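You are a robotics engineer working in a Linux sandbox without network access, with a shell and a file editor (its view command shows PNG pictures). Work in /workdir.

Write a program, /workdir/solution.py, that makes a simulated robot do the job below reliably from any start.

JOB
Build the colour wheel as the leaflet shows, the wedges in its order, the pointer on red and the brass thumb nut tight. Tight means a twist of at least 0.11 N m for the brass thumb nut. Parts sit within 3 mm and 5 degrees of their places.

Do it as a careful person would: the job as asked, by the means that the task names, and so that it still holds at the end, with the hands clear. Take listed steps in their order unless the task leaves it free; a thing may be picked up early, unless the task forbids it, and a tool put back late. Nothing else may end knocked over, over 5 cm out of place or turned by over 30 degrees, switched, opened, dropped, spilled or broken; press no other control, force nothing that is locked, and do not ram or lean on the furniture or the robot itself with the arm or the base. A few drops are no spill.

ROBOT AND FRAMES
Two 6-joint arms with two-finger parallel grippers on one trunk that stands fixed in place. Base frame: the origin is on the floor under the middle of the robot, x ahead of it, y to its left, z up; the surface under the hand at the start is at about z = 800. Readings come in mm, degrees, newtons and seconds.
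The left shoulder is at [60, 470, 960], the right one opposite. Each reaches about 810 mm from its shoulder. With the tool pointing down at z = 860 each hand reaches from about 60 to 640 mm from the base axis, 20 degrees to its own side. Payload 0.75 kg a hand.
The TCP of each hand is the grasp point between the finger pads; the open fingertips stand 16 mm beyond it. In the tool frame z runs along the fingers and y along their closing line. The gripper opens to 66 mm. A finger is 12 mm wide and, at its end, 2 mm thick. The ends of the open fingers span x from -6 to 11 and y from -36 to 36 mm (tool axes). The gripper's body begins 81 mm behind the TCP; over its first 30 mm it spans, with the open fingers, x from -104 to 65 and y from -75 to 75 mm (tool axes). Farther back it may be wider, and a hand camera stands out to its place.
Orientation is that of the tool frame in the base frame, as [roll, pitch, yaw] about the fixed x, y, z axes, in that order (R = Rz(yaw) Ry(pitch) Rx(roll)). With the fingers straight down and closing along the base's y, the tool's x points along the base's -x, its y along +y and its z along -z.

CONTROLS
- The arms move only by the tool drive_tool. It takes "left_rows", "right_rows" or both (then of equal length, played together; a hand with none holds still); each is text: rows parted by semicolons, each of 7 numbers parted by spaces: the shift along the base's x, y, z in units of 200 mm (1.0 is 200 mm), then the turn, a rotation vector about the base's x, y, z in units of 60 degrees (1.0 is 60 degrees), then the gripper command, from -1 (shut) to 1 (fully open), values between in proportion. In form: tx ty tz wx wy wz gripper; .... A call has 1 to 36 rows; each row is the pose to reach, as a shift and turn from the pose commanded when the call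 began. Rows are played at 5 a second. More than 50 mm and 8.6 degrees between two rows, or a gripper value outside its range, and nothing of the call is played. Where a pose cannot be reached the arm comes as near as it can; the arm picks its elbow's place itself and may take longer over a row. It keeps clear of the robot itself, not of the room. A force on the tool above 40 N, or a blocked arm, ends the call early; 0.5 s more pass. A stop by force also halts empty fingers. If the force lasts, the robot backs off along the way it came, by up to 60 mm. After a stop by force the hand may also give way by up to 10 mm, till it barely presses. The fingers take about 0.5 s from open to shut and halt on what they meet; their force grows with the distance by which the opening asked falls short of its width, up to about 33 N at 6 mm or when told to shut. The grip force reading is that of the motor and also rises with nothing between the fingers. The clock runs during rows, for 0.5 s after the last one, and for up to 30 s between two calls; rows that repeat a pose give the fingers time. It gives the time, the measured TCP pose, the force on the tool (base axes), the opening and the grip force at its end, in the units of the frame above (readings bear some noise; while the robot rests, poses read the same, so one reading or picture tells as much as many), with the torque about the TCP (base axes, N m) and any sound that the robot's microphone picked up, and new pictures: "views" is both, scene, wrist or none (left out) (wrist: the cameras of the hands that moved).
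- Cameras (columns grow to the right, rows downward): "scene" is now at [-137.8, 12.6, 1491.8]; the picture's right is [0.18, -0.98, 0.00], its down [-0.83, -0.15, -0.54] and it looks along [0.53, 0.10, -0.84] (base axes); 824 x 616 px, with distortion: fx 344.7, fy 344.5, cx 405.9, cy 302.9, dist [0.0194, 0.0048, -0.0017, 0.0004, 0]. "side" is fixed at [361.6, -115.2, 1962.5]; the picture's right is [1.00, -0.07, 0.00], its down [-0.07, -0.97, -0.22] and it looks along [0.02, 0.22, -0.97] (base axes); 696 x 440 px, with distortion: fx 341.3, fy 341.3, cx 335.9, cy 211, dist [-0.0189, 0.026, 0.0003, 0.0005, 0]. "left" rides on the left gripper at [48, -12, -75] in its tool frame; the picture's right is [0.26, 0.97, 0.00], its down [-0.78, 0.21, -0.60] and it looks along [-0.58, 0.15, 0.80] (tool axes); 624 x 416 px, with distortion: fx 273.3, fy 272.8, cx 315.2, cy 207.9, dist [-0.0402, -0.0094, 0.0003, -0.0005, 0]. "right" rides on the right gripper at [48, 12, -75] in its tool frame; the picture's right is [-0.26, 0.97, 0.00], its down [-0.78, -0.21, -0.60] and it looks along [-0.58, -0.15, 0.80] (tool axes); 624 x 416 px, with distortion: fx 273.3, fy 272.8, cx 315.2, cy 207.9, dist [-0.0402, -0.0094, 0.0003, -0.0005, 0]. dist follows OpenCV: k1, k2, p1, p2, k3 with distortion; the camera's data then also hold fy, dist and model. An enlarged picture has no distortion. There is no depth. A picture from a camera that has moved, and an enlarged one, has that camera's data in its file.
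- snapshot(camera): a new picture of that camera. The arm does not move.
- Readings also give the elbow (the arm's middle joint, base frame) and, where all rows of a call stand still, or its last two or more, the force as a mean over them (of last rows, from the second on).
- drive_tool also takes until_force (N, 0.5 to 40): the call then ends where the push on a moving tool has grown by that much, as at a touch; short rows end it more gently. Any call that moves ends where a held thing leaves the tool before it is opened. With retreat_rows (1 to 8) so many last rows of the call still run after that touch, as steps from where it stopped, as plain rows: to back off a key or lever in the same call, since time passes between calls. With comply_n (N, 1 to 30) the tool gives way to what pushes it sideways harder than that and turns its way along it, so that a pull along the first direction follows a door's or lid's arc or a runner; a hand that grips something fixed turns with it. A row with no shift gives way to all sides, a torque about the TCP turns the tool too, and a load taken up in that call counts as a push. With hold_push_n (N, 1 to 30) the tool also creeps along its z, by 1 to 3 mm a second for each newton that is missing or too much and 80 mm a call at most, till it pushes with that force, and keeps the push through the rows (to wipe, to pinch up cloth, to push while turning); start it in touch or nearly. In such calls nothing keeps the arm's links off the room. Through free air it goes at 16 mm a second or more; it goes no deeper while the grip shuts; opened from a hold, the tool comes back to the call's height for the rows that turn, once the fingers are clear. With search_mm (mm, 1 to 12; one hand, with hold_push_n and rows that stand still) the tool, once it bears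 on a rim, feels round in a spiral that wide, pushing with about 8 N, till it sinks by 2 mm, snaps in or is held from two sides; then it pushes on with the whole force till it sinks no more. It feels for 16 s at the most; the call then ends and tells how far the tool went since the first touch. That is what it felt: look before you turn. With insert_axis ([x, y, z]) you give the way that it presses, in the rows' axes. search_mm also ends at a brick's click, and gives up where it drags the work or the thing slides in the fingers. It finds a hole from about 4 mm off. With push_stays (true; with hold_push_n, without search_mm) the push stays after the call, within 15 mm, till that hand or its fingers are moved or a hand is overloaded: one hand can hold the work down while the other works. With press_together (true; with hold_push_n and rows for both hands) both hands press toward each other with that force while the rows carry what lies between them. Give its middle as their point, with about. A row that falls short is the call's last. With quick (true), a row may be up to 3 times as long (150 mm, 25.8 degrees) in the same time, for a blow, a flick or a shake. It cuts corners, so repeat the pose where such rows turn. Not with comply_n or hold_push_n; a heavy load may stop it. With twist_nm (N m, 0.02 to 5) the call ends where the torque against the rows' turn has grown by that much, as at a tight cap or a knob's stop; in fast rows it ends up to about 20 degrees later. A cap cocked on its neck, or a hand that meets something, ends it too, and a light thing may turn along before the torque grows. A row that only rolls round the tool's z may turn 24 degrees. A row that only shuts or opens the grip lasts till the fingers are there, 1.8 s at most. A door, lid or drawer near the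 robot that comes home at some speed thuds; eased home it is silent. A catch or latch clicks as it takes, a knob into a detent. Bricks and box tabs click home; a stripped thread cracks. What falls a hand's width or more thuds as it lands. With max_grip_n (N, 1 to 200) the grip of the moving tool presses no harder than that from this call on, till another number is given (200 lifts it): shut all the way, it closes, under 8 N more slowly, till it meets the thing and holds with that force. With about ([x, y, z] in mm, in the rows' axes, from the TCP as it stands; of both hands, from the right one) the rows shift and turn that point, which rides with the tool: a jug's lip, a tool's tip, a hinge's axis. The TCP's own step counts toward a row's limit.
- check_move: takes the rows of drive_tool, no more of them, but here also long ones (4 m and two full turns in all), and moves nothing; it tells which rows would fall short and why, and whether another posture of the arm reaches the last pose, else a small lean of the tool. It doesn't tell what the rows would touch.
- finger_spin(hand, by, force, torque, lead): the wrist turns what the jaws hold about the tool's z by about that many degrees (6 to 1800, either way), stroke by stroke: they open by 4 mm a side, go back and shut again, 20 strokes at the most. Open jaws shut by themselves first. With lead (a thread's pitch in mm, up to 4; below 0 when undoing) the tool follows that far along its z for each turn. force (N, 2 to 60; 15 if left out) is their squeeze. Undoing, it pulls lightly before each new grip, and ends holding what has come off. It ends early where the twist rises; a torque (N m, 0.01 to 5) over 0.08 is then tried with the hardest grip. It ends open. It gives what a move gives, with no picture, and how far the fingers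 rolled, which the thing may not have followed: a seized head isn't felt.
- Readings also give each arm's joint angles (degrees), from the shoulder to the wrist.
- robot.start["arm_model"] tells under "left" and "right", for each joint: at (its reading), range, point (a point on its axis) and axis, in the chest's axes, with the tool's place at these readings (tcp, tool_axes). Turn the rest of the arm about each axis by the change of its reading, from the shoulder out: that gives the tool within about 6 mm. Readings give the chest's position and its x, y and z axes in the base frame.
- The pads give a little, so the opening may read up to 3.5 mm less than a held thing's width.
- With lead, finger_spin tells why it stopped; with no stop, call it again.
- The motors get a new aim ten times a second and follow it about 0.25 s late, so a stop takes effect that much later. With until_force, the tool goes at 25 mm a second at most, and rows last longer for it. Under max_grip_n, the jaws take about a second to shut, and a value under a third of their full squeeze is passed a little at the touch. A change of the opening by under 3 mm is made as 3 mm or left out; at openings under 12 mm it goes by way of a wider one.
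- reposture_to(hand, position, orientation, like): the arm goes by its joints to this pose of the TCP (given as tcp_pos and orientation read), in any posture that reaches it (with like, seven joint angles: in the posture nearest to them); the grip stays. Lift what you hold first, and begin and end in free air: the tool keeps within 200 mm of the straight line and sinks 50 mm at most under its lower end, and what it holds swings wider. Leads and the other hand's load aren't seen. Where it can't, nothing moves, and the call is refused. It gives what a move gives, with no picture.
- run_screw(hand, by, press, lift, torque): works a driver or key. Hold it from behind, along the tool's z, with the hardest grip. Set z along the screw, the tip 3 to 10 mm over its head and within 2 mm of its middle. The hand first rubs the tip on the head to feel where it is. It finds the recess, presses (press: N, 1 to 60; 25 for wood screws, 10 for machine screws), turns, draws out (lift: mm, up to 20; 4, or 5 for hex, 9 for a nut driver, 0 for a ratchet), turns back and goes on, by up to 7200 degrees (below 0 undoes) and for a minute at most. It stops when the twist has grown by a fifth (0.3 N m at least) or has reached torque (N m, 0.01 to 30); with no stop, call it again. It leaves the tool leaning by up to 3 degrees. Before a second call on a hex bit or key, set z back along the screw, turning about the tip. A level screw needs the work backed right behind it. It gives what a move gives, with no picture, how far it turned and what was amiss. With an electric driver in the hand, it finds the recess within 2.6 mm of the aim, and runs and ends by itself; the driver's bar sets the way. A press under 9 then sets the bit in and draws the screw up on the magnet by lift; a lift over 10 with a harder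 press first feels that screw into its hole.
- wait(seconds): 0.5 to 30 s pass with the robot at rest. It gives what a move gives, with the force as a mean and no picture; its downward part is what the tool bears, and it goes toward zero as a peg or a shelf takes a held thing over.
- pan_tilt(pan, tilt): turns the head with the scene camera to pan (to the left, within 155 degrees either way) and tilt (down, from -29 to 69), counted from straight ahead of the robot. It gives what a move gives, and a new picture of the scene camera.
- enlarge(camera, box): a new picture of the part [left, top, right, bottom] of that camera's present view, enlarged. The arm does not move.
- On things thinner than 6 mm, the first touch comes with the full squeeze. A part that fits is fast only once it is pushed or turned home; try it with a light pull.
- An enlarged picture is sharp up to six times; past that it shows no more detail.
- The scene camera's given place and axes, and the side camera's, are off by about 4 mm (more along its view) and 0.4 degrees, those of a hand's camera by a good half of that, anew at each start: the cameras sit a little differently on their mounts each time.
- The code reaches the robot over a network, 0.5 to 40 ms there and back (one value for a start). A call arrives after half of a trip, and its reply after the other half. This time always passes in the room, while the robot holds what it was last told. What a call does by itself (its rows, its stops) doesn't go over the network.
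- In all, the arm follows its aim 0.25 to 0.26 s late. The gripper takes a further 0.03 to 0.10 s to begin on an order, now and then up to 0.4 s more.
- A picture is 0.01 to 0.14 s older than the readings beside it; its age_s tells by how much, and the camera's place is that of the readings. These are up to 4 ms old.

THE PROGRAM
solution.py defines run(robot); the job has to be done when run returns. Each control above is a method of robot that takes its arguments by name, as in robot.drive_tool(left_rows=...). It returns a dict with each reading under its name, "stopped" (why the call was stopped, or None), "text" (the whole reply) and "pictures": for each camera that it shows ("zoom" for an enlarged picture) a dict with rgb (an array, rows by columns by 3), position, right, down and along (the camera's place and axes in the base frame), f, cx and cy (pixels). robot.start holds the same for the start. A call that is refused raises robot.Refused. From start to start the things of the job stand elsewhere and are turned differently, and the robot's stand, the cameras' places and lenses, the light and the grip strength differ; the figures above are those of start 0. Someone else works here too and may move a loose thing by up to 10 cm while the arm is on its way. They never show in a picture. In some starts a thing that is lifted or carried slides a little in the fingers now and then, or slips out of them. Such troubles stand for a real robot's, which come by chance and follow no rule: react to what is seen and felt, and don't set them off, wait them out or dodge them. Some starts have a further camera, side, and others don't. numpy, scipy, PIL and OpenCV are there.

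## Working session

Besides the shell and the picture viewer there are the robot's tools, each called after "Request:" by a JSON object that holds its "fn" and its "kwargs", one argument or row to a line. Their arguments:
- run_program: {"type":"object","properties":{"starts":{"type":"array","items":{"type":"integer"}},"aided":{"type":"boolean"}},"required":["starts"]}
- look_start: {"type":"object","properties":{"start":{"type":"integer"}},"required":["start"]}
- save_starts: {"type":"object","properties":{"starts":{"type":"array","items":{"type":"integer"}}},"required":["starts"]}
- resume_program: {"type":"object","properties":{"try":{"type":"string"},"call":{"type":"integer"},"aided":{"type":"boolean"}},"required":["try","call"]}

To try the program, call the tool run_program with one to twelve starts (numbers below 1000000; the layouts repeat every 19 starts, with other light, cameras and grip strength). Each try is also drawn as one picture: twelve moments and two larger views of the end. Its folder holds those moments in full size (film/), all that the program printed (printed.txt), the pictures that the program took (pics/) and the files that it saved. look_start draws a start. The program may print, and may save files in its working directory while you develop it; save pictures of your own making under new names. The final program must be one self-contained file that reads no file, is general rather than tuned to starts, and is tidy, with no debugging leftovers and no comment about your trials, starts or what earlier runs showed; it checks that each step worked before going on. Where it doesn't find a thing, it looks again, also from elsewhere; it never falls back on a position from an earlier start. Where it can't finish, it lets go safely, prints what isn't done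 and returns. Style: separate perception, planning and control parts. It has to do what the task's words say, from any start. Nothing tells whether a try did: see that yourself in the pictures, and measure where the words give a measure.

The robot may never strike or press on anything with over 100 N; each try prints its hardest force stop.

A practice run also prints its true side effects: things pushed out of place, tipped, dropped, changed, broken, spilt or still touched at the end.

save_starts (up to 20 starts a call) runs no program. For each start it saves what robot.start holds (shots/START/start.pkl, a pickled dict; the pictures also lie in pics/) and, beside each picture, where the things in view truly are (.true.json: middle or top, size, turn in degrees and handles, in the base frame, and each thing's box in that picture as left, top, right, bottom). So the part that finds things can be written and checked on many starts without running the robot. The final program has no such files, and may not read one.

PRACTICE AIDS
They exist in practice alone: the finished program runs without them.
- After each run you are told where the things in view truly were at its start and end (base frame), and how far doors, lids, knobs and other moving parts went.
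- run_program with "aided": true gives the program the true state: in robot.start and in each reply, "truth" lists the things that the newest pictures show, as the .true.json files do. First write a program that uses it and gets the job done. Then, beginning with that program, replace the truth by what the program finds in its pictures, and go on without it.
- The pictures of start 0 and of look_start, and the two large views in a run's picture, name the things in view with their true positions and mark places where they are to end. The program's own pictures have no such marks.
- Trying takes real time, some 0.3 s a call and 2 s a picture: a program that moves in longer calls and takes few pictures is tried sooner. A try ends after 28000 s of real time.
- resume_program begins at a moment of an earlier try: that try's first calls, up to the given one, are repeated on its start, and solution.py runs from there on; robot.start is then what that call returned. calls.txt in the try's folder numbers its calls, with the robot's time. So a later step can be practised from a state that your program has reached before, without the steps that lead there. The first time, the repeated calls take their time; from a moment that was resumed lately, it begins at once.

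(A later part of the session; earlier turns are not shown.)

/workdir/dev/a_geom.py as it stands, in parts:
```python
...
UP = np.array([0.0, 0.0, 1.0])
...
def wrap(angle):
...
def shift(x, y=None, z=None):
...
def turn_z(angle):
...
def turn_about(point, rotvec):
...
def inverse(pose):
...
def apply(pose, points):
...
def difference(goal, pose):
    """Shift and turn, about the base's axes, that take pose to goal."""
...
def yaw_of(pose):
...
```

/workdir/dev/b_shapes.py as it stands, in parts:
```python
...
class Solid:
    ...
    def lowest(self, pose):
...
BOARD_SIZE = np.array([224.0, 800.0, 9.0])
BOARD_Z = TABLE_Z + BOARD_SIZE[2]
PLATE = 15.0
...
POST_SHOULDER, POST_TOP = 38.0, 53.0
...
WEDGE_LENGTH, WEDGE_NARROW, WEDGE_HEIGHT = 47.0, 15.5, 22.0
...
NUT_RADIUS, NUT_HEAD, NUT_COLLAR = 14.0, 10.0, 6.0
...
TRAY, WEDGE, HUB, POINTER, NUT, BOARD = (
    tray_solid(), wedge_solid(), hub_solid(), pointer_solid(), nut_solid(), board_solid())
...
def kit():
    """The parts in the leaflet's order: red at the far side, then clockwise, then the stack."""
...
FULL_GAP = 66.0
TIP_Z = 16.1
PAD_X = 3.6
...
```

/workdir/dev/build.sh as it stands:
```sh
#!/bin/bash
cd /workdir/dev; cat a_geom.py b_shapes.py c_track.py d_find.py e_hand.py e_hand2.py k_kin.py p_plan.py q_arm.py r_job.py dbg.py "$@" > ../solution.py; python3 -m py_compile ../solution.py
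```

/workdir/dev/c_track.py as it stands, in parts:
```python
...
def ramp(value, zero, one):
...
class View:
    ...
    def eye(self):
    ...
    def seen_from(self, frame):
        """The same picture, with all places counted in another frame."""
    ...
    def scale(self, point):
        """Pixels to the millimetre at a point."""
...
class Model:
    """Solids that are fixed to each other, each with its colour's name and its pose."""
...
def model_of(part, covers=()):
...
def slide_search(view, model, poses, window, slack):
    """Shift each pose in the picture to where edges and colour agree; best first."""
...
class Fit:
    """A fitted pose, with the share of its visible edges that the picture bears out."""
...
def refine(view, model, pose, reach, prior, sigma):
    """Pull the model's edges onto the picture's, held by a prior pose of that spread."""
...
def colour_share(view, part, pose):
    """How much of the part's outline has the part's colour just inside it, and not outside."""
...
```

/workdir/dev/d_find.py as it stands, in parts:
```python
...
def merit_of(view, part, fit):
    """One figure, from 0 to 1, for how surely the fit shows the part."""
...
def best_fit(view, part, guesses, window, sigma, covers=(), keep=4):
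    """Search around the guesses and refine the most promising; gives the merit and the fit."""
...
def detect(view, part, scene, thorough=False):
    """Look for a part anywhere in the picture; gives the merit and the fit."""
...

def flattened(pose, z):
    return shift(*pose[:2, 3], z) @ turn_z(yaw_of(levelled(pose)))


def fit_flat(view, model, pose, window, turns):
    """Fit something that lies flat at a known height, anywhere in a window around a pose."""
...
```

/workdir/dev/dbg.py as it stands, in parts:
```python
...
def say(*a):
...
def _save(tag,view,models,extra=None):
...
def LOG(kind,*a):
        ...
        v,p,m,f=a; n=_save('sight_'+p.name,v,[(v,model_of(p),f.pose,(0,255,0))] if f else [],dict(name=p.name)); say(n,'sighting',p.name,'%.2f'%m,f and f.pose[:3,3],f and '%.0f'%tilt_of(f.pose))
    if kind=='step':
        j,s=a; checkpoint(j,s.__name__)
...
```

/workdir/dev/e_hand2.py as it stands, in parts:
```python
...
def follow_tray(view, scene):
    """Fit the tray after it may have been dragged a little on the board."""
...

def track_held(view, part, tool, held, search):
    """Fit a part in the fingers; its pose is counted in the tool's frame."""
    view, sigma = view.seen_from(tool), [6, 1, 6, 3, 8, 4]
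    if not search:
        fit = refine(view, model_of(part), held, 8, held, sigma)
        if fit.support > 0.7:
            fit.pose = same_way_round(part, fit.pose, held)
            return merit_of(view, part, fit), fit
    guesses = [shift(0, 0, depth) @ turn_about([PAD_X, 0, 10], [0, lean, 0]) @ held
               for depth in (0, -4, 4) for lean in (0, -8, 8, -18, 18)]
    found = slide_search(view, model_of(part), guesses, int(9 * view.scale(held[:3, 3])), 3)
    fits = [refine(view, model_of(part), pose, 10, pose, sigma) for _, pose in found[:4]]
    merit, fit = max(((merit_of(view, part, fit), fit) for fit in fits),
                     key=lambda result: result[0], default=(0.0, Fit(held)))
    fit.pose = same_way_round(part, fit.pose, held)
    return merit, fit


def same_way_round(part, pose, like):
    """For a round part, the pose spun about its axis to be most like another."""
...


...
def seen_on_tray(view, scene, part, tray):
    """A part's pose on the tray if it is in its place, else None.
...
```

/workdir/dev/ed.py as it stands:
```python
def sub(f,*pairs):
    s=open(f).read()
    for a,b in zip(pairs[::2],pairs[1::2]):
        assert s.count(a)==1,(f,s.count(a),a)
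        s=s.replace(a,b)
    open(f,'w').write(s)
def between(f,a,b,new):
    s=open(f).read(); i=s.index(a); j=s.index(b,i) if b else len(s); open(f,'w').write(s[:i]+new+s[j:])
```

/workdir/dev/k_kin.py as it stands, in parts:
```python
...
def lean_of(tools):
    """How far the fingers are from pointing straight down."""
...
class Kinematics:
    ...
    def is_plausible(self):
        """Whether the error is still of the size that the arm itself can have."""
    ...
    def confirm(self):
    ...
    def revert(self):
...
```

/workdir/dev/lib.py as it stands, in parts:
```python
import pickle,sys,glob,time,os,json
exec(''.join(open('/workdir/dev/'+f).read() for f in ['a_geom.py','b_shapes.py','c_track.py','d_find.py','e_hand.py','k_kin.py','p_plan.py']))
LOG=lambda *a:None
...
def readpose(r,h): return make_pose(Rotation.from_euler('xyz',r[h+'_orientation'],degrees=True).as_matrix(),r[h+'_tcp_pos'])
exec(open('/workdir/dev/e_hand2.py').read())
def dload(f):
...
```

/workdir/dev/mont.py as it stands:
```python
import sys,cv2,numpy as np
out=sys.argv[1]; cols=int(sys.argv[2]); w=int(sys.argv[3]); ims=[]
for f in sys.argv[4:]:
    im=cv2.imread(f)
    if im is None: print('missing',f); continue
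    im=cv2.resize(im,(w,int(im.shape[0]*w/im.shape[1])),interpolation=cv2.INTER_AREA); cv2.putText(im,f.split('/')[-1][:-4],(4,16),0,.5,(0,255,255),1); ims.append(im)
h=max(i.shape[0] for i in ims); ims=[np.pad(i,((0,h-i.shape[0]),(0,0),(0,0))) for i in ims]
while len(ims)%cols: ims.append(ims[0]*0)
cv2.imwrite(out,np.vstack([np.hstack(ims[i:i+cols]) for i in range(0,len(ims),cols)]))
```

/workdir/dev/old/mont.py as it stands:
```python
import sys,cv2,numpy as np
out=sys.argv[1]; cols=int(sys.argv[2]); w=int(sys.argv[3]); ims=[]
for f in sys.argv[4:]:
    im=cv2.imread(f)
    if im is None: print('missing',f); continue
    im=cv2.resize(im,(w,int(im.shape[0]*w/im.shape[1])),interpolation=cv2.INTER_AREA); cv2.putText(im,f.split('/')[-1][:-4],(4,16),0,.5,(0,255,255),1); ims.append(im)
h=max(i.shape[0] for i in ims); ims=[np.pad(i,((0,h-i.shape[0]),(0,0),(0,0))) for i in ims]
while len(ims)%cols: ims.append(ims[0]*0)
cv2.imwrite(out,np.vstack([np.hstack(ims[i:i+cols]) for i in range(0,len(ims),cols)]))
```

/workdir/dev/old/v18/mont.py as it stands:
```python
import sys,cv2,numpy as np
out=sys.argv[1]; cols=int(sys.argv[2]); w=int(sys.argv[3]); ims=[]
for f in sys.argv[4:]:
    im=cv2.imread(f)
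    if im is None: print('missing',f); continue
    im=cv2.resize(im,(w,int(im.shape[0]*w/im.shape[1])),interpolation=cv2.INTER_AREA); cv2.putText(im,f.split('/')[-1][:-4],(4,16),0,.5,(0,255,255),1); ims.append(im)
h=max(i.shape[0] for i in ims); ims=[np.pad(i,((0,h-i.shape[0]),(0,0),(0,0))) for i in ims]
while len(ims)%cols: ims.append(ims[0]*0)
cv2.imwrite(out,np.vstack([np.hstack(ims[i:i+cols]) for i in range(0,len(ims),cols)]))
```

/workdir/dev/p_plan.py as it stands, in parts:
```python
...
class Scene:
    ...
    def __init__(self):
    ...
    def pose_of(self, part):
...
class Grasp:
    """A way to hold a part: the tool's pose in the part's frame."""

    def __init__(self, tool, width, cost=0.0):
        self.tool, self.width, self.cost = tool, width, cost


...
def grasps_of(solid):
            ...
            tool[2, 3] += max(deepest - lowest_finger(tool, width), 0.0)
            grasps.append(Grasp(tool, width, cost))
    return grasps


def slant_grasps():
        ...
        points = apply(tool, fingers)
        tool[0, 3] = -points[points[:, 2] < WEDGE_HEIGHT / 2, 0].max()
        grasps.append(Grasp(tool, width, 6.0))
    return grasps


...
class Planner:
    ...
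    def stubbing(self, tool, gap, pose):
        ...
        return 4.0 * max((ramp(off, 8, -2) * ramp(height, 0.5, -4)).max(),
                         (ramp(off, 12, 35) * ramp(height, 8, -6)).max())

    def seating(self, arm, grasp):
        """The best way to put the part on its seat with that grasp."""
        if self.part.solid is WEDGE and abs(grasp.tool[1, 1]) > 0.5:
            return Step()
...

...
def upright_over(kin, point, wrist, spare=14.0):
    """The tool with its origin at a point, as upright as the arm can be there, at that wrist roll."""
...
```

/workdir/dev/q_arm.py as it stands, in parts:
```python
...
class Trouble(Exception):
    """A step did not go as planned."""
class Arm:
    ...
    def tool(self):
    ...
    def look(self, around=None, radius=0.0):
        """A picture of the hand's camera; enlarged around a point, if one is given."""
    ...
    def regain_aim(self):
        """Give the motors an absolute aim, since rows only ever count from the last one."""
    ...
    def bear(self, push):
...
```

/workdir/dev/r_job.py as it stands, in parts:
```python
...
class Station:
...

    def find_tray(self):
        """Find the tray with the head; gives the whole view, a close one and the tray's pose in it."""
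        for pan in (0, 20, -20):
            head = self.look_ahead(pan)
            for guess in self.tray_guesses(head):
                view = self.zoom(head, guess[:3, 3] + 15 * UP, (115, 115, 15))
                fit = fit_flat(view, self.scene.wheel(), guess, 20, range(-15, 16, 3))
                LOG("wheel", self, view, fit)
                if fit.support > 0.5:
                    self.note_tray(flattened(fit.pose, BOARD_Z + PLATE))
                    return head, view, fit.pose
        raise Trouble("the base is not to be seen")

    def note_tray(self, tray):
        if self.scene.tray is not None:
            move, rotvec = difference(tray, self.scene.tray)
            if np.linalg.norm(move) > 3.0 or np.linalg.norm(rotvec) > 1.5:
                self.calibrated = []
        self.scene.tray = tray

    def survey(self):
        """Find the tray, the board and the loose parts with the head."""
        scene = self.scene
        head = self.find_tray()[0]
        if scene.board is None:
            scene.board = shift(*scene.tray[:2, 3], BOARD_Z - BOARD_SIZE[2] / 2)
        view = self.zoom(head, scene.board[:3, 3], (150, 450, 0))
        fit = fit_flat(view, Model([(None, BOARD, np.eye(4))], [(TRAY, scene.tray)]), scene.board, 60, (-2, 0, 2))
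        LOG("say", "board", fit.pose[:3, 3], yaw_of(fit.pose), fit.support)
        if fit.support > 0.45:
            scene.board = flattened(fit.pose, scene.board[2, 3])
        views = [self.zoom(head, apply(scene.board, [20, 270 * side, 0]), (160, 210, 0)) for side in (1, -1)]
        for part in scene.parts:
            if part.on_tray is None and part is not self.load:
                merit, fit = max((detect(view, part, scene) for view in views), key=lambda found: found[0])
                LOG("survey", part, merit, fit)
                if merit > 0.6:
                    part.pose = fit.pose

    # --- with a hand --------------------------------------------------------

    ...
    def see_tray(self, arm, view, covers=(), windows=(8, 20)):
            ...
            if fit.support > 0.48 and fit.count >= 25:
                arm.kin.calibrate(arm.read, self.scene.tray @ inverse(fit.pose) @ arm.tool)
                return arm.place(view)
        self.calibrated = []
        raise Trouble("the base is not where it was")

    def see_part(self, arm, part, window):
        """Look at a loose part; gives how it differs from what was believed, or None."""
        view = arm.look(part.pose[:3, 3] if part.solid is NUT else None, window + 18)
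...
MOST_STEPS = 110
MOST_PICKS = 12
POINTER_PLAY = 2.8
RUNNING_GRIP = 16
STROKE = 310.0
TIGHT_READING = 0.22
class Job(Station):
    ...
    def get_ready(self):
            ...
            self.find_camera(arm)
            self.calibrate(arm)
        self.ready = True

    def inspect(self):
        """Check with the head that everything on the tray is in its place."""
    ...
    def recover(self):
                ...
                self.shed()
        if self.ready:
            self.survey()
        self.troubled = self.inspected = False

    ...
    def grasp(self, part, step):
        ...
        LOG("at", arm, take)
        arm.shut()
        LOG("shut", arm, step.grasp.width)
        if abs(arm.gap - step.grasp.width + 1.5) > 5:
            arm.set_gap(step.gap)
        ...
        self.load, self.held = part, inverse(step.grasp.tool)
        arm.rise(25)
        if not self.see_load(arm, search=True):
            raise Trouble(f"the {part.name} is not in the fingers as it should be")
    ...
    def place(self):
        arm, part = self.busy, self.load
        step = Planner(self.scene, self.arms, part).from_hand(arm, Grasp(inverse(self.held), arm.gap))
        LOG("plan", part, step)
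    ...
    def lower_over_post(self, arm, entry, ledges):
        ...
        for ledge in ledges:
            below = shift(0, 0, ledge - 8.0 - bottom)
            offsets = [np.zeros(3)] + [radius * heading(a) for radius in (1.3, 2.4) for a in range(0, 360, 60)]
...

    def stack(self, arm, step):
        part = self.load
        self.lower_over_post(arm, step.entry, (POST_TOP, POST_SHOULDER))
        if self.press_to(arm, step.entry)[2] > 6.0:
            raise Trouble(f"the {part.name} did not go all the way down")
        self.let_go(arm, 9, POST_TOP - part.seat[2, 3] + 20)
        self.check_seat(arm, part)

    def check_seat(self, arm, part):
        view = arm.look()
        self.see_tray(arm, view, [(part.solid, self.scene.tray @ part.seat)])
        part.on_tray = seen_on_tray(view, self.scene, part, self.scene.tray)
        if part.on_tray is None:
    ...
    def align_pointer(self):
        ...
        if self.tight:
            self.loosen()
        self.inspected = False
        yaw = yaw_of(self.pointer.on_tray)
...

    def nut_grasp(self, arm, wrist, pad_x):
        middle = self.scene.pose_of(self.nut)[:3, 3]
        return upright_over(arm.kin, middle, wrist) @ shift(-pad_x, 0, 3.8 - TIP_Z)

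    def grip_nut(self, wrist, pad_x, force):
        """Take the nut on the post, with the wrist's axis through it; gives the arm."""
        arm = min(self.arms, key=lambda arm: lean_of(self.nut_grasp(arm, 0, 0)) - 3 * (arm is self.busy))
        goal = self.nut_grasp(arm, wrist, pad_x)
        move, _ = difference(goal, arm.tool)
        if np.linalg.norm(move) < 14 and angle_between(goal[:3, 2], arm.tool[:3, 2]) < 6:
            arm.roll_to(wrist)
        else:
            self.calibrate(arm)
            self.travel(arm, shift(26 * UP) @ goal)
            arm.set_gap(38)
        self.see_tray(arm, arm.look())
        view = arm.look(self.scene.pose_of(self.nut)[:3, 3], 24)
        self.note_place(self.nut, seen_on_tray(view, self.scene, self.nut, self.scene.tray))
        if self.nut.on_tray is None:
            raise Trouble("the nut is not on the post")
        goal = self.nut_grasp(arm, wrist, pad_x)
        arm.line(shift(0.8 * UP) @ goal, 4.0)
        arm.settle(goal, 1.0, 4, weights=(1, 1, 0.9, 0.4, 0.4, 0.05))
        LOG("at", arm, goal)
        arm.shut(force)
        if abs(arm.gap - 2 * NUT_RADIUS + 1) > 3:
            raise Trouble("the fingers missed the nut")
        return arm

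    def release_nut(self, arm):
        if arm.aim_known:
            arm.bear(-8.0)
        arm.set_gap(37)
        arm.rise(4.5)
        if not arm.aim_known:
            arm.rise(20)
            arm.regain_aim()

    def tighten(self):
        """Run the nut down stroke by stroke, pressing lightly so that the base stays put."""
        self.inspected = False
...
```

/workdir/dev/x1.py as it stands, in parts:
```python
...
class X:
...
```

Request:
{"fn": "resume_program", "kwargs": {
  "try": "018_start16",
  "call": 359
}}

```text
start 16: the program ran to its end; ended at 770 s after 66 calls; force stops 0; side effects: none; picture: runs/019_start16/film.png
truly, at the start (base frame, mm): colour wheel base middle [466.0, 20.0, 843.0], turned -90.0 degrees; red wedge middle [471.0, -390.0, 818.0], turned 76.0 degrees; orange wedge middle [421.0, 175.0, 820.0], turned 180.0 degrees; yellow wedge middle [552.0, 276.0, 820.0], turned 18.0 degrees; green wedge middle [421.0, -130.0, 820.0], turned 170.0 degrees; teal wedge middle [495.0, 193.0, 820.0], turned 81.0 degrees; blue wedge middle [382.0, -296.0, 820.0], turned 146.0 degrees; purple wedge middle [380.0, 265.0, 820.0], turned 13.0 degrees; pink wedge middle [516.0, -128.0, 820.0], turned 170.0 degrees; grey hub middle [471.0, 380.0, 823.0], turned -110.0 degrees; white pointer middle [547.0, -401.0, 811.0], turned -169.0 degrees; brass thumb nut middle [389.0, 366.0, 817.0], turned -8.0 degrees; colour wheel work board middle [466.0, 20.0, 804.0], turned -90.0 degrees
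truly, at the end (base frame, mm): colour wheel base middle [458.0, 21.0, 843.0], turned -95.0 degrees; red wedge middle [524.0, 15.0, 835.0], turned -5.0 degrees; orange wedge middle [501.0, -30.0, 835.0], turned -50.0 degrees; yellow wedge middle [453.0, -45.0, 835.0], turned -95.0 degrees; green wedge middle [407.0, -22.0, 835.0], turned -140.0 degrees; teal wedge middle [392.0, 27.0, 835.0], turned 175.0 degrees; blue wedge middle [416.0, 72.0, 835.0], turned 130.0 degrees; purple wedge middle [465.0, 87.0, 835.0], turned 85.0 degrees; pink wedge middle [511.0, 64.0, 835.0], turned 40.0 degrees; grey hub middle [459.0, 21.0, 838.0], turned 81.0 degrees; white pointer middle [475.0, 20.0, 857.0], turned -95.0 degrees; brass thumb nut middle [458.0, 21.0, 873.0], turned 81.0 degrees; colour wheel work board middle [466.0, 20.0, 804.0], turned -90.0 degrees
1 tray l 0.64 332 [-1.1 -0.1 -2.3] [-0.7 -0.7  0.5] t 677.1
2 SEAT nut 0.78/0.78 off 0.1 [ 0.1 -0.3  9.5] [ 0.2 -0.1  0.6]
   nut start q6 -155 lean 8.3 Tw 0.00 Fz 7.0 gap 27.4 [466.1  24.4 894.9]
   nut end q6 154 lean 7.9 Tw -0.06 Fz 0.1 gap 27.4 [464.8  23.3 892. ]
3 tray l 0.61 287 [-1.2  0.5 -0.2] [ 0.4  0.  -1.4] t 695.5
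4 tray l 0.64 303 [-0.9  0.   0.1] [0.1 0.2 0.1] t 699.6
5 SEAT nut 0.88/0.88 off 0.2 [ 0.2 -0.1  8.2] [ 0.2 -0.3  1.9]
   nut start q6 -155 lean 7.4 Tw -0.03 Fz 6.1 gap 28.1 [465.3  24.8 890.7]
   nut end q6 154 lean 7.1 Tw -0.00 Fz -5.7 gap 27.0 [462.9  23.8 887.9]
6 tray l 0.64 300 [-1.9  0.4 -0.3] [ 0.5 -0.2 -1.9] t 713.9
7 tray l 0.63 290 [-0.5  0.4 -0.3] [-0.1 -0.1  0.5] t 718.1
8 SEAT nut 0.89/0.89 off 0.2 [ 0.1 -0.5  7.5] [ 0.2 -0.3  3.9]
   nut start q6 -155 lean 6.4 Tw 0.03 Fz 6.4 gap 27.7 [463.6  23.8 892. ]
   nut end q6 154 lean 6.4 Tw -0.03 Fz 1.0 gap 27.0 [463.   23.5 888.2]
9 tray l 0.65 298 [-0.5 -0.2 -0.2] [ 0.3  0.1 -1.1] t 731.1
10 tray l 0.65 303 [-0.7  0.5  0.1] [0.1 0.2 0.2] t 735.2
11 SEAT nut 0.88/0.88 off 0.3 [ 0.1 -0.5  6.5] [ 0.1 -0.5  4.9]
   nut start q6 -155 lean 7.3 Tw 0.02 Fz 0.3 gap 27.7 [463.1  22.8 891.8]
   nut end q6 154 lean 7.1 Tw -0.05 Fz 0.9 gap 27.4 [463.4  23.1 889.1]
12 tray l 0.61 280 [ 0.6 -0.3 -0.1] [ 0.3  0.1 -0.2] t 752.3
13 tray l 0.63 286 [-0.4  0.1 -0.1] [-0.1  0.1  0.1] t 756.3
14 SEAT nut 0.87/0.87 off 0.6 [-0.3 -0.5  5.5] [ 0.1 -0.4  5.1]
   nut start q6 -155 lean 6.4 Tw 0.05 Fz 6.5 gap 27.7 [463.2  24.  890.2]
   nut end q6 155 lean 5.9 Tw -0.03 Fz 0.8 gap 27.4 [461.7  23.3 887. ]
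15 tray l 0.61 278 [-0.7  0.4  0.1] [ 0.2  0.1 -0.6] t 770.1
```

```bash
cd /workdir/runs/018_start23; python3 ../../dev/mont.py /workdir/v/m.png 2 624 d118_held_hub.jpg d121_held_hub.jpg d122_held_hub.jpg d045_seat_green.jpg; cd ../018_start38; grep -v -e '^survey' -e neighbour log.txt | cut -c1-150 | grep -B9 -A16 TROUBLE;  cd ../018_start1; grep -v -e '^survey' -e neighbour log.txt | cut -c1-150 | grep -B9 -A12 TROUBLE
```

```text
== plan nut left 2.9 take lean 22 gap 46 seat
109 part nut 0.81/0.81 [530.3 441.4 814.4] tilt 47.4 [ 2.6  6.1 -0.3] [-2.4  0.1  1. ]
110 part nut 0.80/0.80 [530.1 441.6 814.8] tilt 47.3 [-0.3  0.2  0.4] [-0.7 -0.  -0.7]
   at [0.  0.8 0.4] [ 0.  -0.   0.1] F [17.7, -0.6, -3.6]
   shut 26.4 28.0 32.9
111 held 0.87/0.87 61 [3.8 0.3 9.7] [ 1.1  0.3 -0.9] [-0.3  0.5  0.1] gap 26.4
CHECKPOINT 282 place t 543.8 cpu 29
== plan nut left 1.8  seat
   STOP 283 drive_tool stopped in row 10 (left hand): the held thing left the tool; the commanded pose is now the measured one
TROUBLE the left arm stopped early: stopped in row 10 (left hand): the held thing left the tool; the commanded pose is now the measured one
CHECKPOINT 283 recover t 546.9 cpu 29
112 wheel 0.63 482 [409.9  79.7 822. ] yaw -0.3
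board [409.6  79.6 802.8] -0.2592248214421538 0.7282350870631177
CHECKPOINT 292 <lambda> t 556.1 cpu 31
== plan nut left 0.0 take lean 1 gap 46 seat
113 part nut 0.82/0.82 [494.6 376.3 821.4] tilt 0.1 [0.6 5.3 0. ] [-1.4 -0.   0. ]
114 part nut 0.82/0.82 [494.3 376.7 821.7] tilt 0.7 [-0.3  0.4  0.3] [-0.1 -0.8 -0. ]
   at [-1.   0.5  0.1] [ 0.1  0.7 -0.2] F [1.9, -0.2, 4.2]
   shut 27.0 28.0 32.7
115 held 0.95/0.95 70 [2.  0.4 8. ] [-0.5  0.4 -0.6] [ 0.4 -0.8  0. ] gap 27.0
CHECKPOINT 301 place t 572.8 cpu 32
== plan nut left 0.0  seat
116 held 0.80/0.80 60 [1.9 0.4 8.1] [-0.1  0.   0.1] [-0.2 -0.2 -0. ] gap 27.0
117 tray l 0.69 281 [2.1 1.3 0.6] [-0.7  0.6  0.3] t 577.1
   at [ 0.4 -0.1  0.8] [-0.7  0.1 -0. ] F [9.4, -8.9, -2.5]
118 held 0.78/0.78 58 [1.9 0.4 8.1] [ 0. -0. -0.] [-0.1 -0.1 -0. ] gap 27.0
119 tray l 0.69 259 [ 0.3  0.1 -0.5] [ 0.1 -0.4 -0. ] t 582.1
   at [ 0.  -0.8  0.8] [-0.3  0.2  0.1] F [13.3, -14.0, -0.8]
   at [1.7 0.2 3. ] [-0.4 -0.3  0.2] F [3.4, -2.0, 8.5]
CHECKPOINT 321 tighten t 603.6 cpu 34
120 tray l 0.56 281 [-0.8  0.6  0.1] [ 0.4 -1.2 -0.8] t 607.0
121 SEAT nut 0.24/0.28 off 1.5 [-2.7  2.8  4.6] [-0.1 -0.   0.3]
TROUBLE the nut is not on the post
CHECKPOINT 324 recover t 607.0 cpu 35
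122 wheel 0.60 457 [411.7  78.7 821.8] yaw -0.7
board [409.5  79.4 802.8] -0.24827503424659725 0.7313020043693809
CHECKPOINT 332 <lambda> t 617.0 cpu 37
== plan nut left 0.0 take lean 0 gap 46 seat
123 part nut 0.71/0.71 [409.4  79.9 882.4] tilt 25.2 [-0.5  0.2  1.4] [ -9.4 -23.4   0.3]
== plan nut left 0.5 take lean 20 gap 46 seat
124 part nut 0.75/0.75 [407.2  80.  881.1] tilt 24.0 [-2.2  0.1 -1.3] [0.8 1.  0.4]
125 part nut 0.85/0.85 [407.8  80.  882.7] tilt 23.6 [0.6 0.  1.7] [0.1 0.4 0.2]
   at [-0.3 -0.3  0.3] [-0.  -0.1 -0.1] F [-7.8, 8.9, -0.1]
   shut 26.7 28.0 33.0
126 held 0.79/0.79 52 [3.7 0.4 8.7] [ 1.3  0.4 -0.4] [ 0.9 -1.6 -0.1] gap 26.7
CHECKPOINT 344 place t 644.7 cpu 39
== plan nut left 0.0  seat
127 held 0.90/0.90 57 [3.7 0.4 8.8] [-0.   0.   0.1] [-0.3 -0.5  0. ] gap 26.7
128 tray l 0.71 287 [ 0.8 -0.4 -0.7] [-0.4  0.9  0.3] t 652.6
== plan pointer right 1.3 take lean 27 gap 36 seat
115 part pointer 0.99/0.99 [ 550.7 -534.5  816.1] tilt 27.1 [17.5 -0.8  0.1] [-0.1 -0.2  0.2]
116 part pointer 0.92/0.92 [ 550.7 -534.8  816. ] tilt 27.2 [ 0.  -0.3 -0.1] [ 0.  -0.9 -0.6]
   at [ 0.2 -0.7 -0.6] [-0.3 -0.4  0.1] F [0.7, -1.2, 3.6]
   shut 17.0 18.0 32.3
117 held 0.90/0.90 45 [26.9 -0.6 14.8] [ 0.1 -0.6 -0.2] [-0.   0.9 -1.5] gap 17.0
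CHECKPOINT 329 place t 653.4 cpu 31
== plan pointer right 0.0  seat
   STOP 330 drive_tool stopped in row 9 (right hand): the held thing left the tool; the commanded pose is now the measured one
TROUBLE the right arm stopped early: stopped in row 9 (right hand): the held thing left the tool; the commanded pose is now the measured one
CHECKPOINT 330 recover t 656.3 cpu 31
118 wheel 0.75 495 [ 515.7 -133.1  817.5] yaw 0.2
board [ 512.1 -130.7  802.5] -0.28784729003880755 0.653265055749516
CHECKPOINT 339 <lambda> t 667.6 cpu 34
== plan pointer right 0.3 take lean 1 gap 36 seat
119 part pointer 0.94/0.94 [ 537.8 -508.1  815. ] tilt 1.2 [11.3 -0.5 -2.2] [ 0.3 -0.4 -0.8]
120 part pointer 0.90/0.90 [ 538.1 -508.3  815.2] tilt 1.6 [ 0.4 -0.2  0.2] [-0.6  0.2 -0.1]
   at [ 0.5 -0.1 -0.5] [-0.1 -0.  -0.2] F [0.7, -1.2, 3.0]
   shut 16.8 18.0 32.6
121 held 0.98/0.98 41 [-19.5  -0.6  13.4] [ 0.4 -0.6  0.8] [0.8 1.6 0.6] gap 16.8
CHECKPOINT 348 place t 685.5 cpu 35
== plan pointer right 0.0  seat
```

View /workdir/v/m.png

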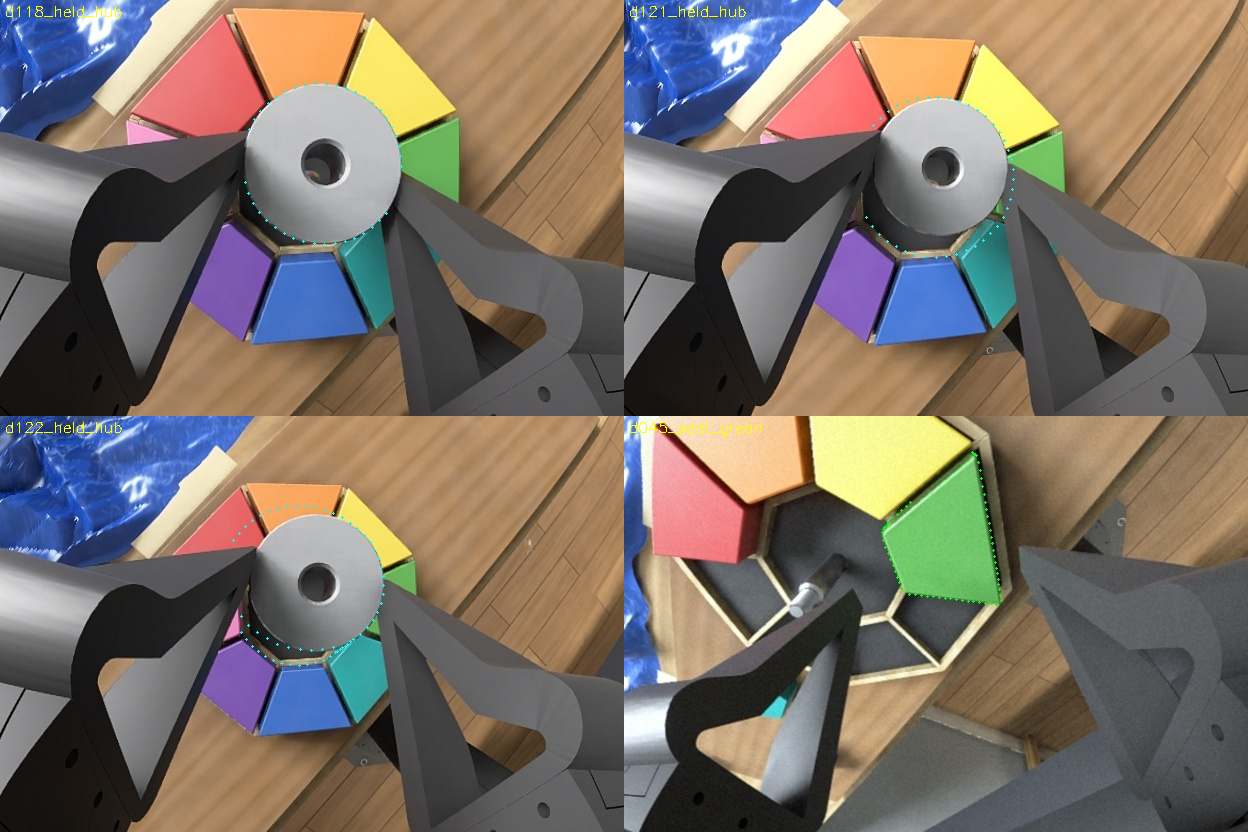

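```bash
cd /workdir/dev; python3 - <<'E'
exec(open('ed.py').read())
between('e_hand2.py','def track_held','def same_way_round','''def track_held(view, part, tool, held, search):
    """Fit a part in the fingers; its pose is counted in the tool's frame."""
    view, sigma = view.seen_from(tool), [6, 1, 6, 3, 8, 4]

    def fitted(pose, reach):
        fit = refine(view, model_of(part), pose, reach, shift(0, -pose[1, 3], 0) @ pose, sigma)
        fit.pose = same_way_round(part, fit.pose, held)
        return merit_of(view, part, fit) * ramp(abs(fit.pose[1, 3]), 6, 2), fit

    results = [fitted(held, 8)]
    if search or results[0][1].support < 0.7:
        guesses = [shift(0, 0, depth) @ turn_about([PAD_X, 0, 10], [0, lean, 0]) @ held
                   for depth in (-4, 0, 4, 9, 14) for lean in (0, -8, 8, -18, 18)]
        found = slide_search(view, model_of(part), guesses, int(9 * view.scale(held[:3, 3])), 3)
        results += [fitted(pose, 10) for _, pose in found[:5]]
    return max(results, key=lambda result: result[0] + 0.04 * (result is results[0]))


''')
sub('d_find.py','''def flattened(pose, z):''','''def turned_by_colours(view, scene, tray):
    """Of the tray's eight like turns, the one that its wedges bear out, else the one it had."""
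    before = 0.0 if scene.tray is None else yaw_of(scene.tray)
    wedges = [part for part in scene.parts if part.solid is WEDGE and part.on_tray is not None]
    return max((tray @ turn_z(45 * i) for i in range(8)),
               key=lambda pose: sum(colour_share(view, part, pose @ part.on_tray) for part in wedges)
               - abs(wrap(yaw_of(pose) - before)) / 300)


def flattened(pose, z):''')
between('r_job.py','    def find_tray(self):','    # --- with a hand','''    def find_tray(self):
        """Find the tray with the head; gives the whole view, a close one and the tray's pose in it."""
        wheel = self.scene.wheel()
        for pan in (0, 20, -20):
            head, best = self.look_ahead(pan), (None, Fit(None))
            for guess in self.tray_guesses(head):
                view = self.zoom(head, guess[:3, 3] + 15 * UP, (115, 115, 15))
                fit = fit_flat(view, wheel, guess, 20, range(-15, 16, 3))
                fit = fit_flat(view, wheel, turned_by_colours(view, self.scene, fit.pose), 4, (0,))
                LOG("wheel", self, view, fit)
                best = max(best, (view, fit), key=lambda found: found[1].support)
                if fit.support > 0.66:
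                    break
            view, fit = best
            if fit.support > 0.5:
                self.note_tray(flattened(fit.pose, BOARD_Z + PLATE))
                return head, view, fit.pose
        raise Trouble("the base is not to be seen")

    def note_tray(self, tray):
        """The hands are calibrated on the tray, which holds only if it has stayed in its place."""
        move, rotvec = difference(tray, tray if self.scene.tray is None else self.scene.tray)
        moved = np.linalg.norm(move) > 4.0 or np.linalg.norm(rotvec) > 2.0
        for arm in self.arms:
            arm.kin.revert() if moved else arm.kin.confirm()
        self.scene.tray, self.calibrated = tray, [] if moved else self.calibrated

    def survey(self):
        """Find the tray and the board with the head; gives the head's view."""
        scene = self.scene
        head = self.find_tray()[0]
        guess = scene.board
        if guess is None:
            guess = scene.board = shift(*scene.tray[:2, 3], BOARD_Z - BOARD_SIZE[2] / 2)
        view = self.zoom(head, guess[:3, 3], (190, 490, 0))
        board = Model([(None, BOARD, np.eye(4))], [(TRAY, scene.tray)])
        fit = fit_flat(view, board, guess, 105, (-2, 0, 2))
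        LOG("say", "board", fit.pose[:3, 3], yaw_of(fit.pose), fit.support)
        if fit.support > 0.45:
            scene.board = flattened(fit.pose, guess[2, 3])
        return head

    def survey_parts(self, head):
        """Find the loose parts with the head, unless they still show where they were seen before."""
        scene = self.scene
        views = [self.zoom(head, apply(scene.board, [20, 270 * side, 0]), (160, 210, 0)) for side in (1, -1)]
        for part in scene.parts:
            if part.on_tray is None and part is not self.load:
                merit, fit = max((detect(view, part, scene) for view in views), key=lambda found: found[0])
                LOG("survey", part, merit, fit)
                if merit > 0.55 and (part.pose is None or merit > 0.15 + max(
                        best_fit(view, part, [part.pose], 12, [9, 9, 5, 4, 4, 4])[0] for view in views)):
                    part.pose = fit.pose

''')
sub('r_job.py','''                arm.kin.calibrate(arm.read, self.scene.tray @ inverse(fit.pose) @ arm.tool)
                return arm.place(view)
        self.calibrated = []
''','''                arm.kin.calibrate(arm.read, self.scene.tray @ inverse(fit.pose) @ arm.tool)
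                if arm.kin.is_plausible():
                    return arm.place(view)
                break
        arm.kin.revert()
        self.calibrated = []
''','''    def see_part(self, arm, part, window):''','''    def keep_up_with_tray(self, arm):
        """Where the hand has not moved, what has changed in its picture is the tray's place."""
        view = arm.look()
        fit = follow_tray(view, self.scene)
        LOG("tray", self, arm, view, fit, [])
        if fit.support < 0.42:
            raise Trouble("the base is not where it was")
        self.scene.tray = flattened(fit.pose, self.scene.tray[2, 3])

    def see_part(self, arm, part, window):''',
'''            self.calibrate(arm)
        self.ready = True
''','''            self.calibrate(arm)
        self.survey_parts(self.survey())
        self.ready = len(self.calibrated) == len(self.arms)
''','''        if self.ready:
            self.survey()
''','''        if self.ready:
            self.survey_parts(self.survey())
''','''        arm.rise(25)
        if not self.see_load''','''        on_post = np.linalg.norm((part.pose - self.scene.tray)[:2, 3]) < 10
        arm.rise(max(25, self.scene.tray[2, 3] + POST_TOP + 8 - part.solid.lowest(part.pose)) if on_post else 25)
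        if not self.see_load''',
'''        arm.shut()
        LOG("shut", arm, step.grasp.width)
        if abs(arm.gap - step.grasp.width + 1.5) > 5:''','''        arm.shut(200 if step.grasp.firm else 12)
        LOG("shut", arm, step.grasp.width)
        if not step.grasp.firm: LOG("pic", arm, "slant")
        if abs(arm.gap - step.grasp.width + 1.5) > (5 if step.grasp.firm else 14):''')
between('r_job.py','    def stack(self','    def check_seat','''    def stack(self, arm, step):
        """Lower the part on the post; where it binds, let it slide the rest of the way."""
        part = self.load
        self.lower_over_post(arm, step.entry, (POST_TOP, POST_SHOULDER))
        rest = POST_SHOULDER - ENGAGED - part.solid.lowest(part.seat)
        for height in np.linspace(rest, 0, int(rest / 10) + 2)[1:]:
            if self.press_to(arm, shift(0, 0, height) @ step.entry)[2] > 5.0:
                break
        self.let_go(arm, 9, POST_TOP - part.seat[2, 3] + 20)
        self.check_seat(arm, part)

''')
sub('r_job.py','ledge - 8.0 - bottom','ledge - ENGAGED - bottom','RUNNING_GRIP = 16\n','ENGAGED = 8.0\nRUNNING_GRIP = 7\n')
between('r_job.py','    def nut_grasp(self',None,'''    def nut_grasp(self, arm, wrist, pad_x):
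        middle = self.scene.pose_of(self.nut)[:3, 3]
        depth = 3.8 + 2.5 * ramp(self.nut_height(), 2.5, 8.0)
        return upright_over(arm.kin, middle, wrist) @ shift(-pad_x, 0, depth - TIP_Z)

    def go_to_nut(self):
        """Bring the arm that can be the more upright there over the nut; gives that arm."""
        arm = min(self.arms, key=lambda arm: lean_of(self.nut_grasp(arm, 0, 0)) - 3 * (arm is self.busy))
        self.calibrate(arm)
        self.travel(arm, shift(26 * UP) @ self.nut_grasp(arm, -STROKE / 2, 0))
        arm.set_gap(38)
        self.see_tray(arm, arm.look())
        return arm

    def grip_nut(self, arm, wrist, pad_x, force):
        """Take the nut on the post, at that roll of the wrist and with its axis through the nut."""
        arm.roll_to(wrist)
        self.keep_up_with_tray(arm)
        view = arm.look(self.scene.pose_of(self.nut)[:3, 3], 24)
        self.note_place(self.nut, seen_on_tray(view, self.scene, self.nut, self.scene.tray))
        if self.nut.on_tray is None:
            raise Trouble("the nut is not on the post")
        goal = self.nut_grasp(arm, wrist, pad_x)
        arm.line(shift(0.8 * UP) @ goal, 4.0)
        arm.settle(goal, 1.0, 4, weights=(1, 1, 0.9, 0.4, 0.4, 0.05))
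        LOG("at", arm, goal)
        arm.shut(force)
        if abs(arm.gap - 2 * NUT_RADIUS + 1) > 3:
            raise Trouble("the fingers missed the nut")

    def release_nut(self, arm):
        if arm.aim_known:
            arm.bear(-8.0)
        arm.set_gap(37)
        arm.rise(4.5)
        if not arm.aim_known:
            arm.rise(20)
            arm.regain_aim()

    def tighten(self):
        """Run the nut down stroke by stroke, with a light grip so that the base stays put."""
        self.inspected = False
        arm, heights, force = self.go_to_nut(), [], RUNNING_GRIP
        while not self.tight:
            if len(heights) == MOST_STROKES:
                raise Trouble("the nut does not get tight")
            self.grip_nut(arm, -STROKE / 2, 0.8, force)
            heights.append(self.nut_height())
            arm.bear(-1.0 - 0.35 * lean_of(arm.tool))
            LOG("nut", arm, "start")
            resists = arm.wind(STROKE, 0.09)
            LOG("nut", arm, "end")
            self.release_nut(arm)
            stalls = len(heights) > 2 and heights[-3] - heights[-1] < 0.8
            force = min(force + 4 * stalls, 20)
            if heights[-1] < 5.5 and (resists or stalls):
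                self.tight = self.prove_tight(arm)
            elif resists and stalls:
                self.loosen(arm)
        arm.rise(30)
        arm.set_gap(FULL_GAP)

    def prove_tight(self, arm):
        """With the hardest grip, turn on in small steps until the wrist bears the wanted twist."""
        self.grip_nut(arm, -15, 2.5, 200)
        arm.bear(6.0)
        tight = False
        for _ in range(14):
            arm.roll(2.5, 8)
            tight = arm.twist() > TIGHT_READING
            if tight:
                break
        self.release_nut(arm)
        return tight

    def loosen(self, arm):
        self.grip_nut(arm, 60, 1.5, 200)
        arm.bear(6.0 * self.tight)
        self.tight = False
        arm.roll(-120, 10)
        self.release_nut(arm)

''')
sub('r_job.py','''            self.loosen()
''','''            self.loosen(self.go_to_nut())
''','MOST_PICKS = 12\n','MOST_PICKS = 12\nMOST_STROKES = 18\n')
sub('p_plan.py','''    def __init__(self, tool, width, cost=0.0):
        self.tool, self.width, self.cost = tool, width, cost
''','''    def __init__(self, solid, tool, width, cost=0.0):
        self.tool, self.width, self.cost = tool, width, cost
        self.firm = solid is not WEDGE or abs(tool[1, 1]) < 0.5
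''','grasps.append(Grasp(tool, width, cost))','grasps.append(Grasp(solid, tool, width, cost))',
'''        tool[0, 3] = -points[points[:, 2] < WEDGE_HEIGHT / 2, 0].max()
        grasps.append(Grasp(tool, width, 6.0))''','''        tool[0, 3] = 5.0 - points[points[:, 2] < WEDGE_HEIGHT / 2, 0].max()
        grasps.append(Grasp(WEDGE, tool, width, 6.0))''',
'if self.part.solid is WEDGE and abs(grasp.tool[1, 1]) > 0.5:','if not grasp.firm:',
'(ramp(off, 12, 35) * ramp(height, 8, -6))','(ramp(off, 11, 26) * ramp(height, 10, -2))')
sub('r_job.py','Grasp(inverse(self.held), arm.gap)','Grasp(part.solid, inverse(self.held), arm.gap)')
sub('dbg.py',"    if kind=='step':","    if kind=='pic':\n        arm,tag=a; say(_save(tag,arm.look(),[]),tag)\n    if kind=='step':")
E
cat > t24.py <<'E'
exec(open('/workdir/dev/lib.py').read())
P={p.name:p for p in kit()}
for run in sys.argv[1:]:
  for f in sorted(glob.glob('/workdir/runs/%s/d*_held_*.pkl'%run)):
    v,d=dload(f); t0=time.time(); m,fit=track_held(v,P[d['name']],d['tool'],d['prior'],True); dd,w=difference(fit.pose,d['fit'])
    if m<0.7 or np.linalg.norm(dd)>1.5 or np.linalg.norm(w)>3: print(f[14:],'%.2f/%.2f'%(m,fit.support),fit.pose[:3,3],dd,w,'%.1fs'%(time.time()-t0))
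E
python3 t24.py '018_start23' '018_start38' '018_start13' '018_start1'; ./build.sh y0.py
```

```text
018_start23/d048_held_green.pkl 0.88/0.88 [ 4.39 -0.23 12.32] [ 0.11  0.37 -1.56] [-1.85  3.86 -0.92] 0.1s
018_start23/d121_held_hub.pkl 0.93/0.93 [-5.52  0.1  24.65] [-3.17  2.46 14.95] [0.68 3.82 0.45] 0.1s
018_start23/d122_held_hub.pkl 0.95/0.95 [-5.54  0.1  24.68] [-4.8   5.16 14.26] [ 1.33 22.91  0.8 ] 0.1s
018_start23/d171_held_pointer.pkl 0.56/0.56 [22.56 -0.95  7.57] [ 0.14 -0.12  0.27] [-1.06 -1.32  0.32] 0.1s
018_start23/d187_held_nut.pkl 0.88/0.88 [ 7.01 -0.21 21.47] [ 2.89 -0.16  8.19] [ 0.33 -0.62 -0.15] 0.2s
018_start23/d188_held_nut.pkl 0.88/0.88 [ 7.01 -0.2  21.45] [ 3.11 -0.01  7.51] [-0.06 -1.07  0.03] 0.1s
018_start38/d015_held_orange.pkl 0.88/0.88 [ 4.55  0.73 12.41] [-0.15  0.   -0.94] [0.81 3.19 0.4 ] 0.1s
018_start38/d027_held_yellow.pkl 0.95/0.95 [ 5.13 -0.08 14.26] [-0.03 -0.18  0.98] [ 0.42 -3.74  0.44] 0.1s
018_start38/d063_held_purple.pkl 0.82/0.82 [ 4.51 -0.23 14.32] [-0.06 -0.56 -0.24] [-3.24  1.61 -1.4 ] 0.1s
018_start38/d072_held_pink.pkl 0.67/0.67 [ 3.74  0.02 15.28] [-0.03 -0.07  0.08] [-0.6   0.34 -0.12] 0.1s
018_start13/d050_held_red.pkl 0.94/0.94 [8.02 0.4  6.68] [ 2.54 -5.41 -5.17] [-0.19  1.67 -0.42] 0.1s
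018_start13/d067_held_orange.pkl 0.77/0.77 [ 2.72 -0.73 13.15] [-0.54  0.   -0.06] [-1.94  3.24 -1.32] 0.1s
018_start13/d073_held_orange.pkl 0.81/0.81 [ 3.43 -0.76 15.15] [-0.53 -0.22  0.09] [-1.38  3.39 -0.72] 0.1s
018_start13/d082_held_orange.pkl 0.80/0.80 [ 3.54 -0.69 14.23] [-0.57 -0.2   0.13] [-0.88  3.29 -0.68] 0.1s
018_start1/d031_held_yellow.pkl 0.90/0.90 [-0.78  0.45 16.13] [ 0.38 -0.54  0.44] [2.22 5.94 2.26] 0.1s
018_start1/d064_held_blue.pkl 0.92/0.92 [ 4.04 -0.36 15.46] [ 0.01  0.15 -1.05] [-1.3   3.12 -0.39] 0.1s
018_start1/d086_held_pink.pkl 0.95/0.95 [ 3.96 -0.08 21.01] [-0.13  0.38  1.09] [-1.33 -3.82 -0.51] 0.1s
```

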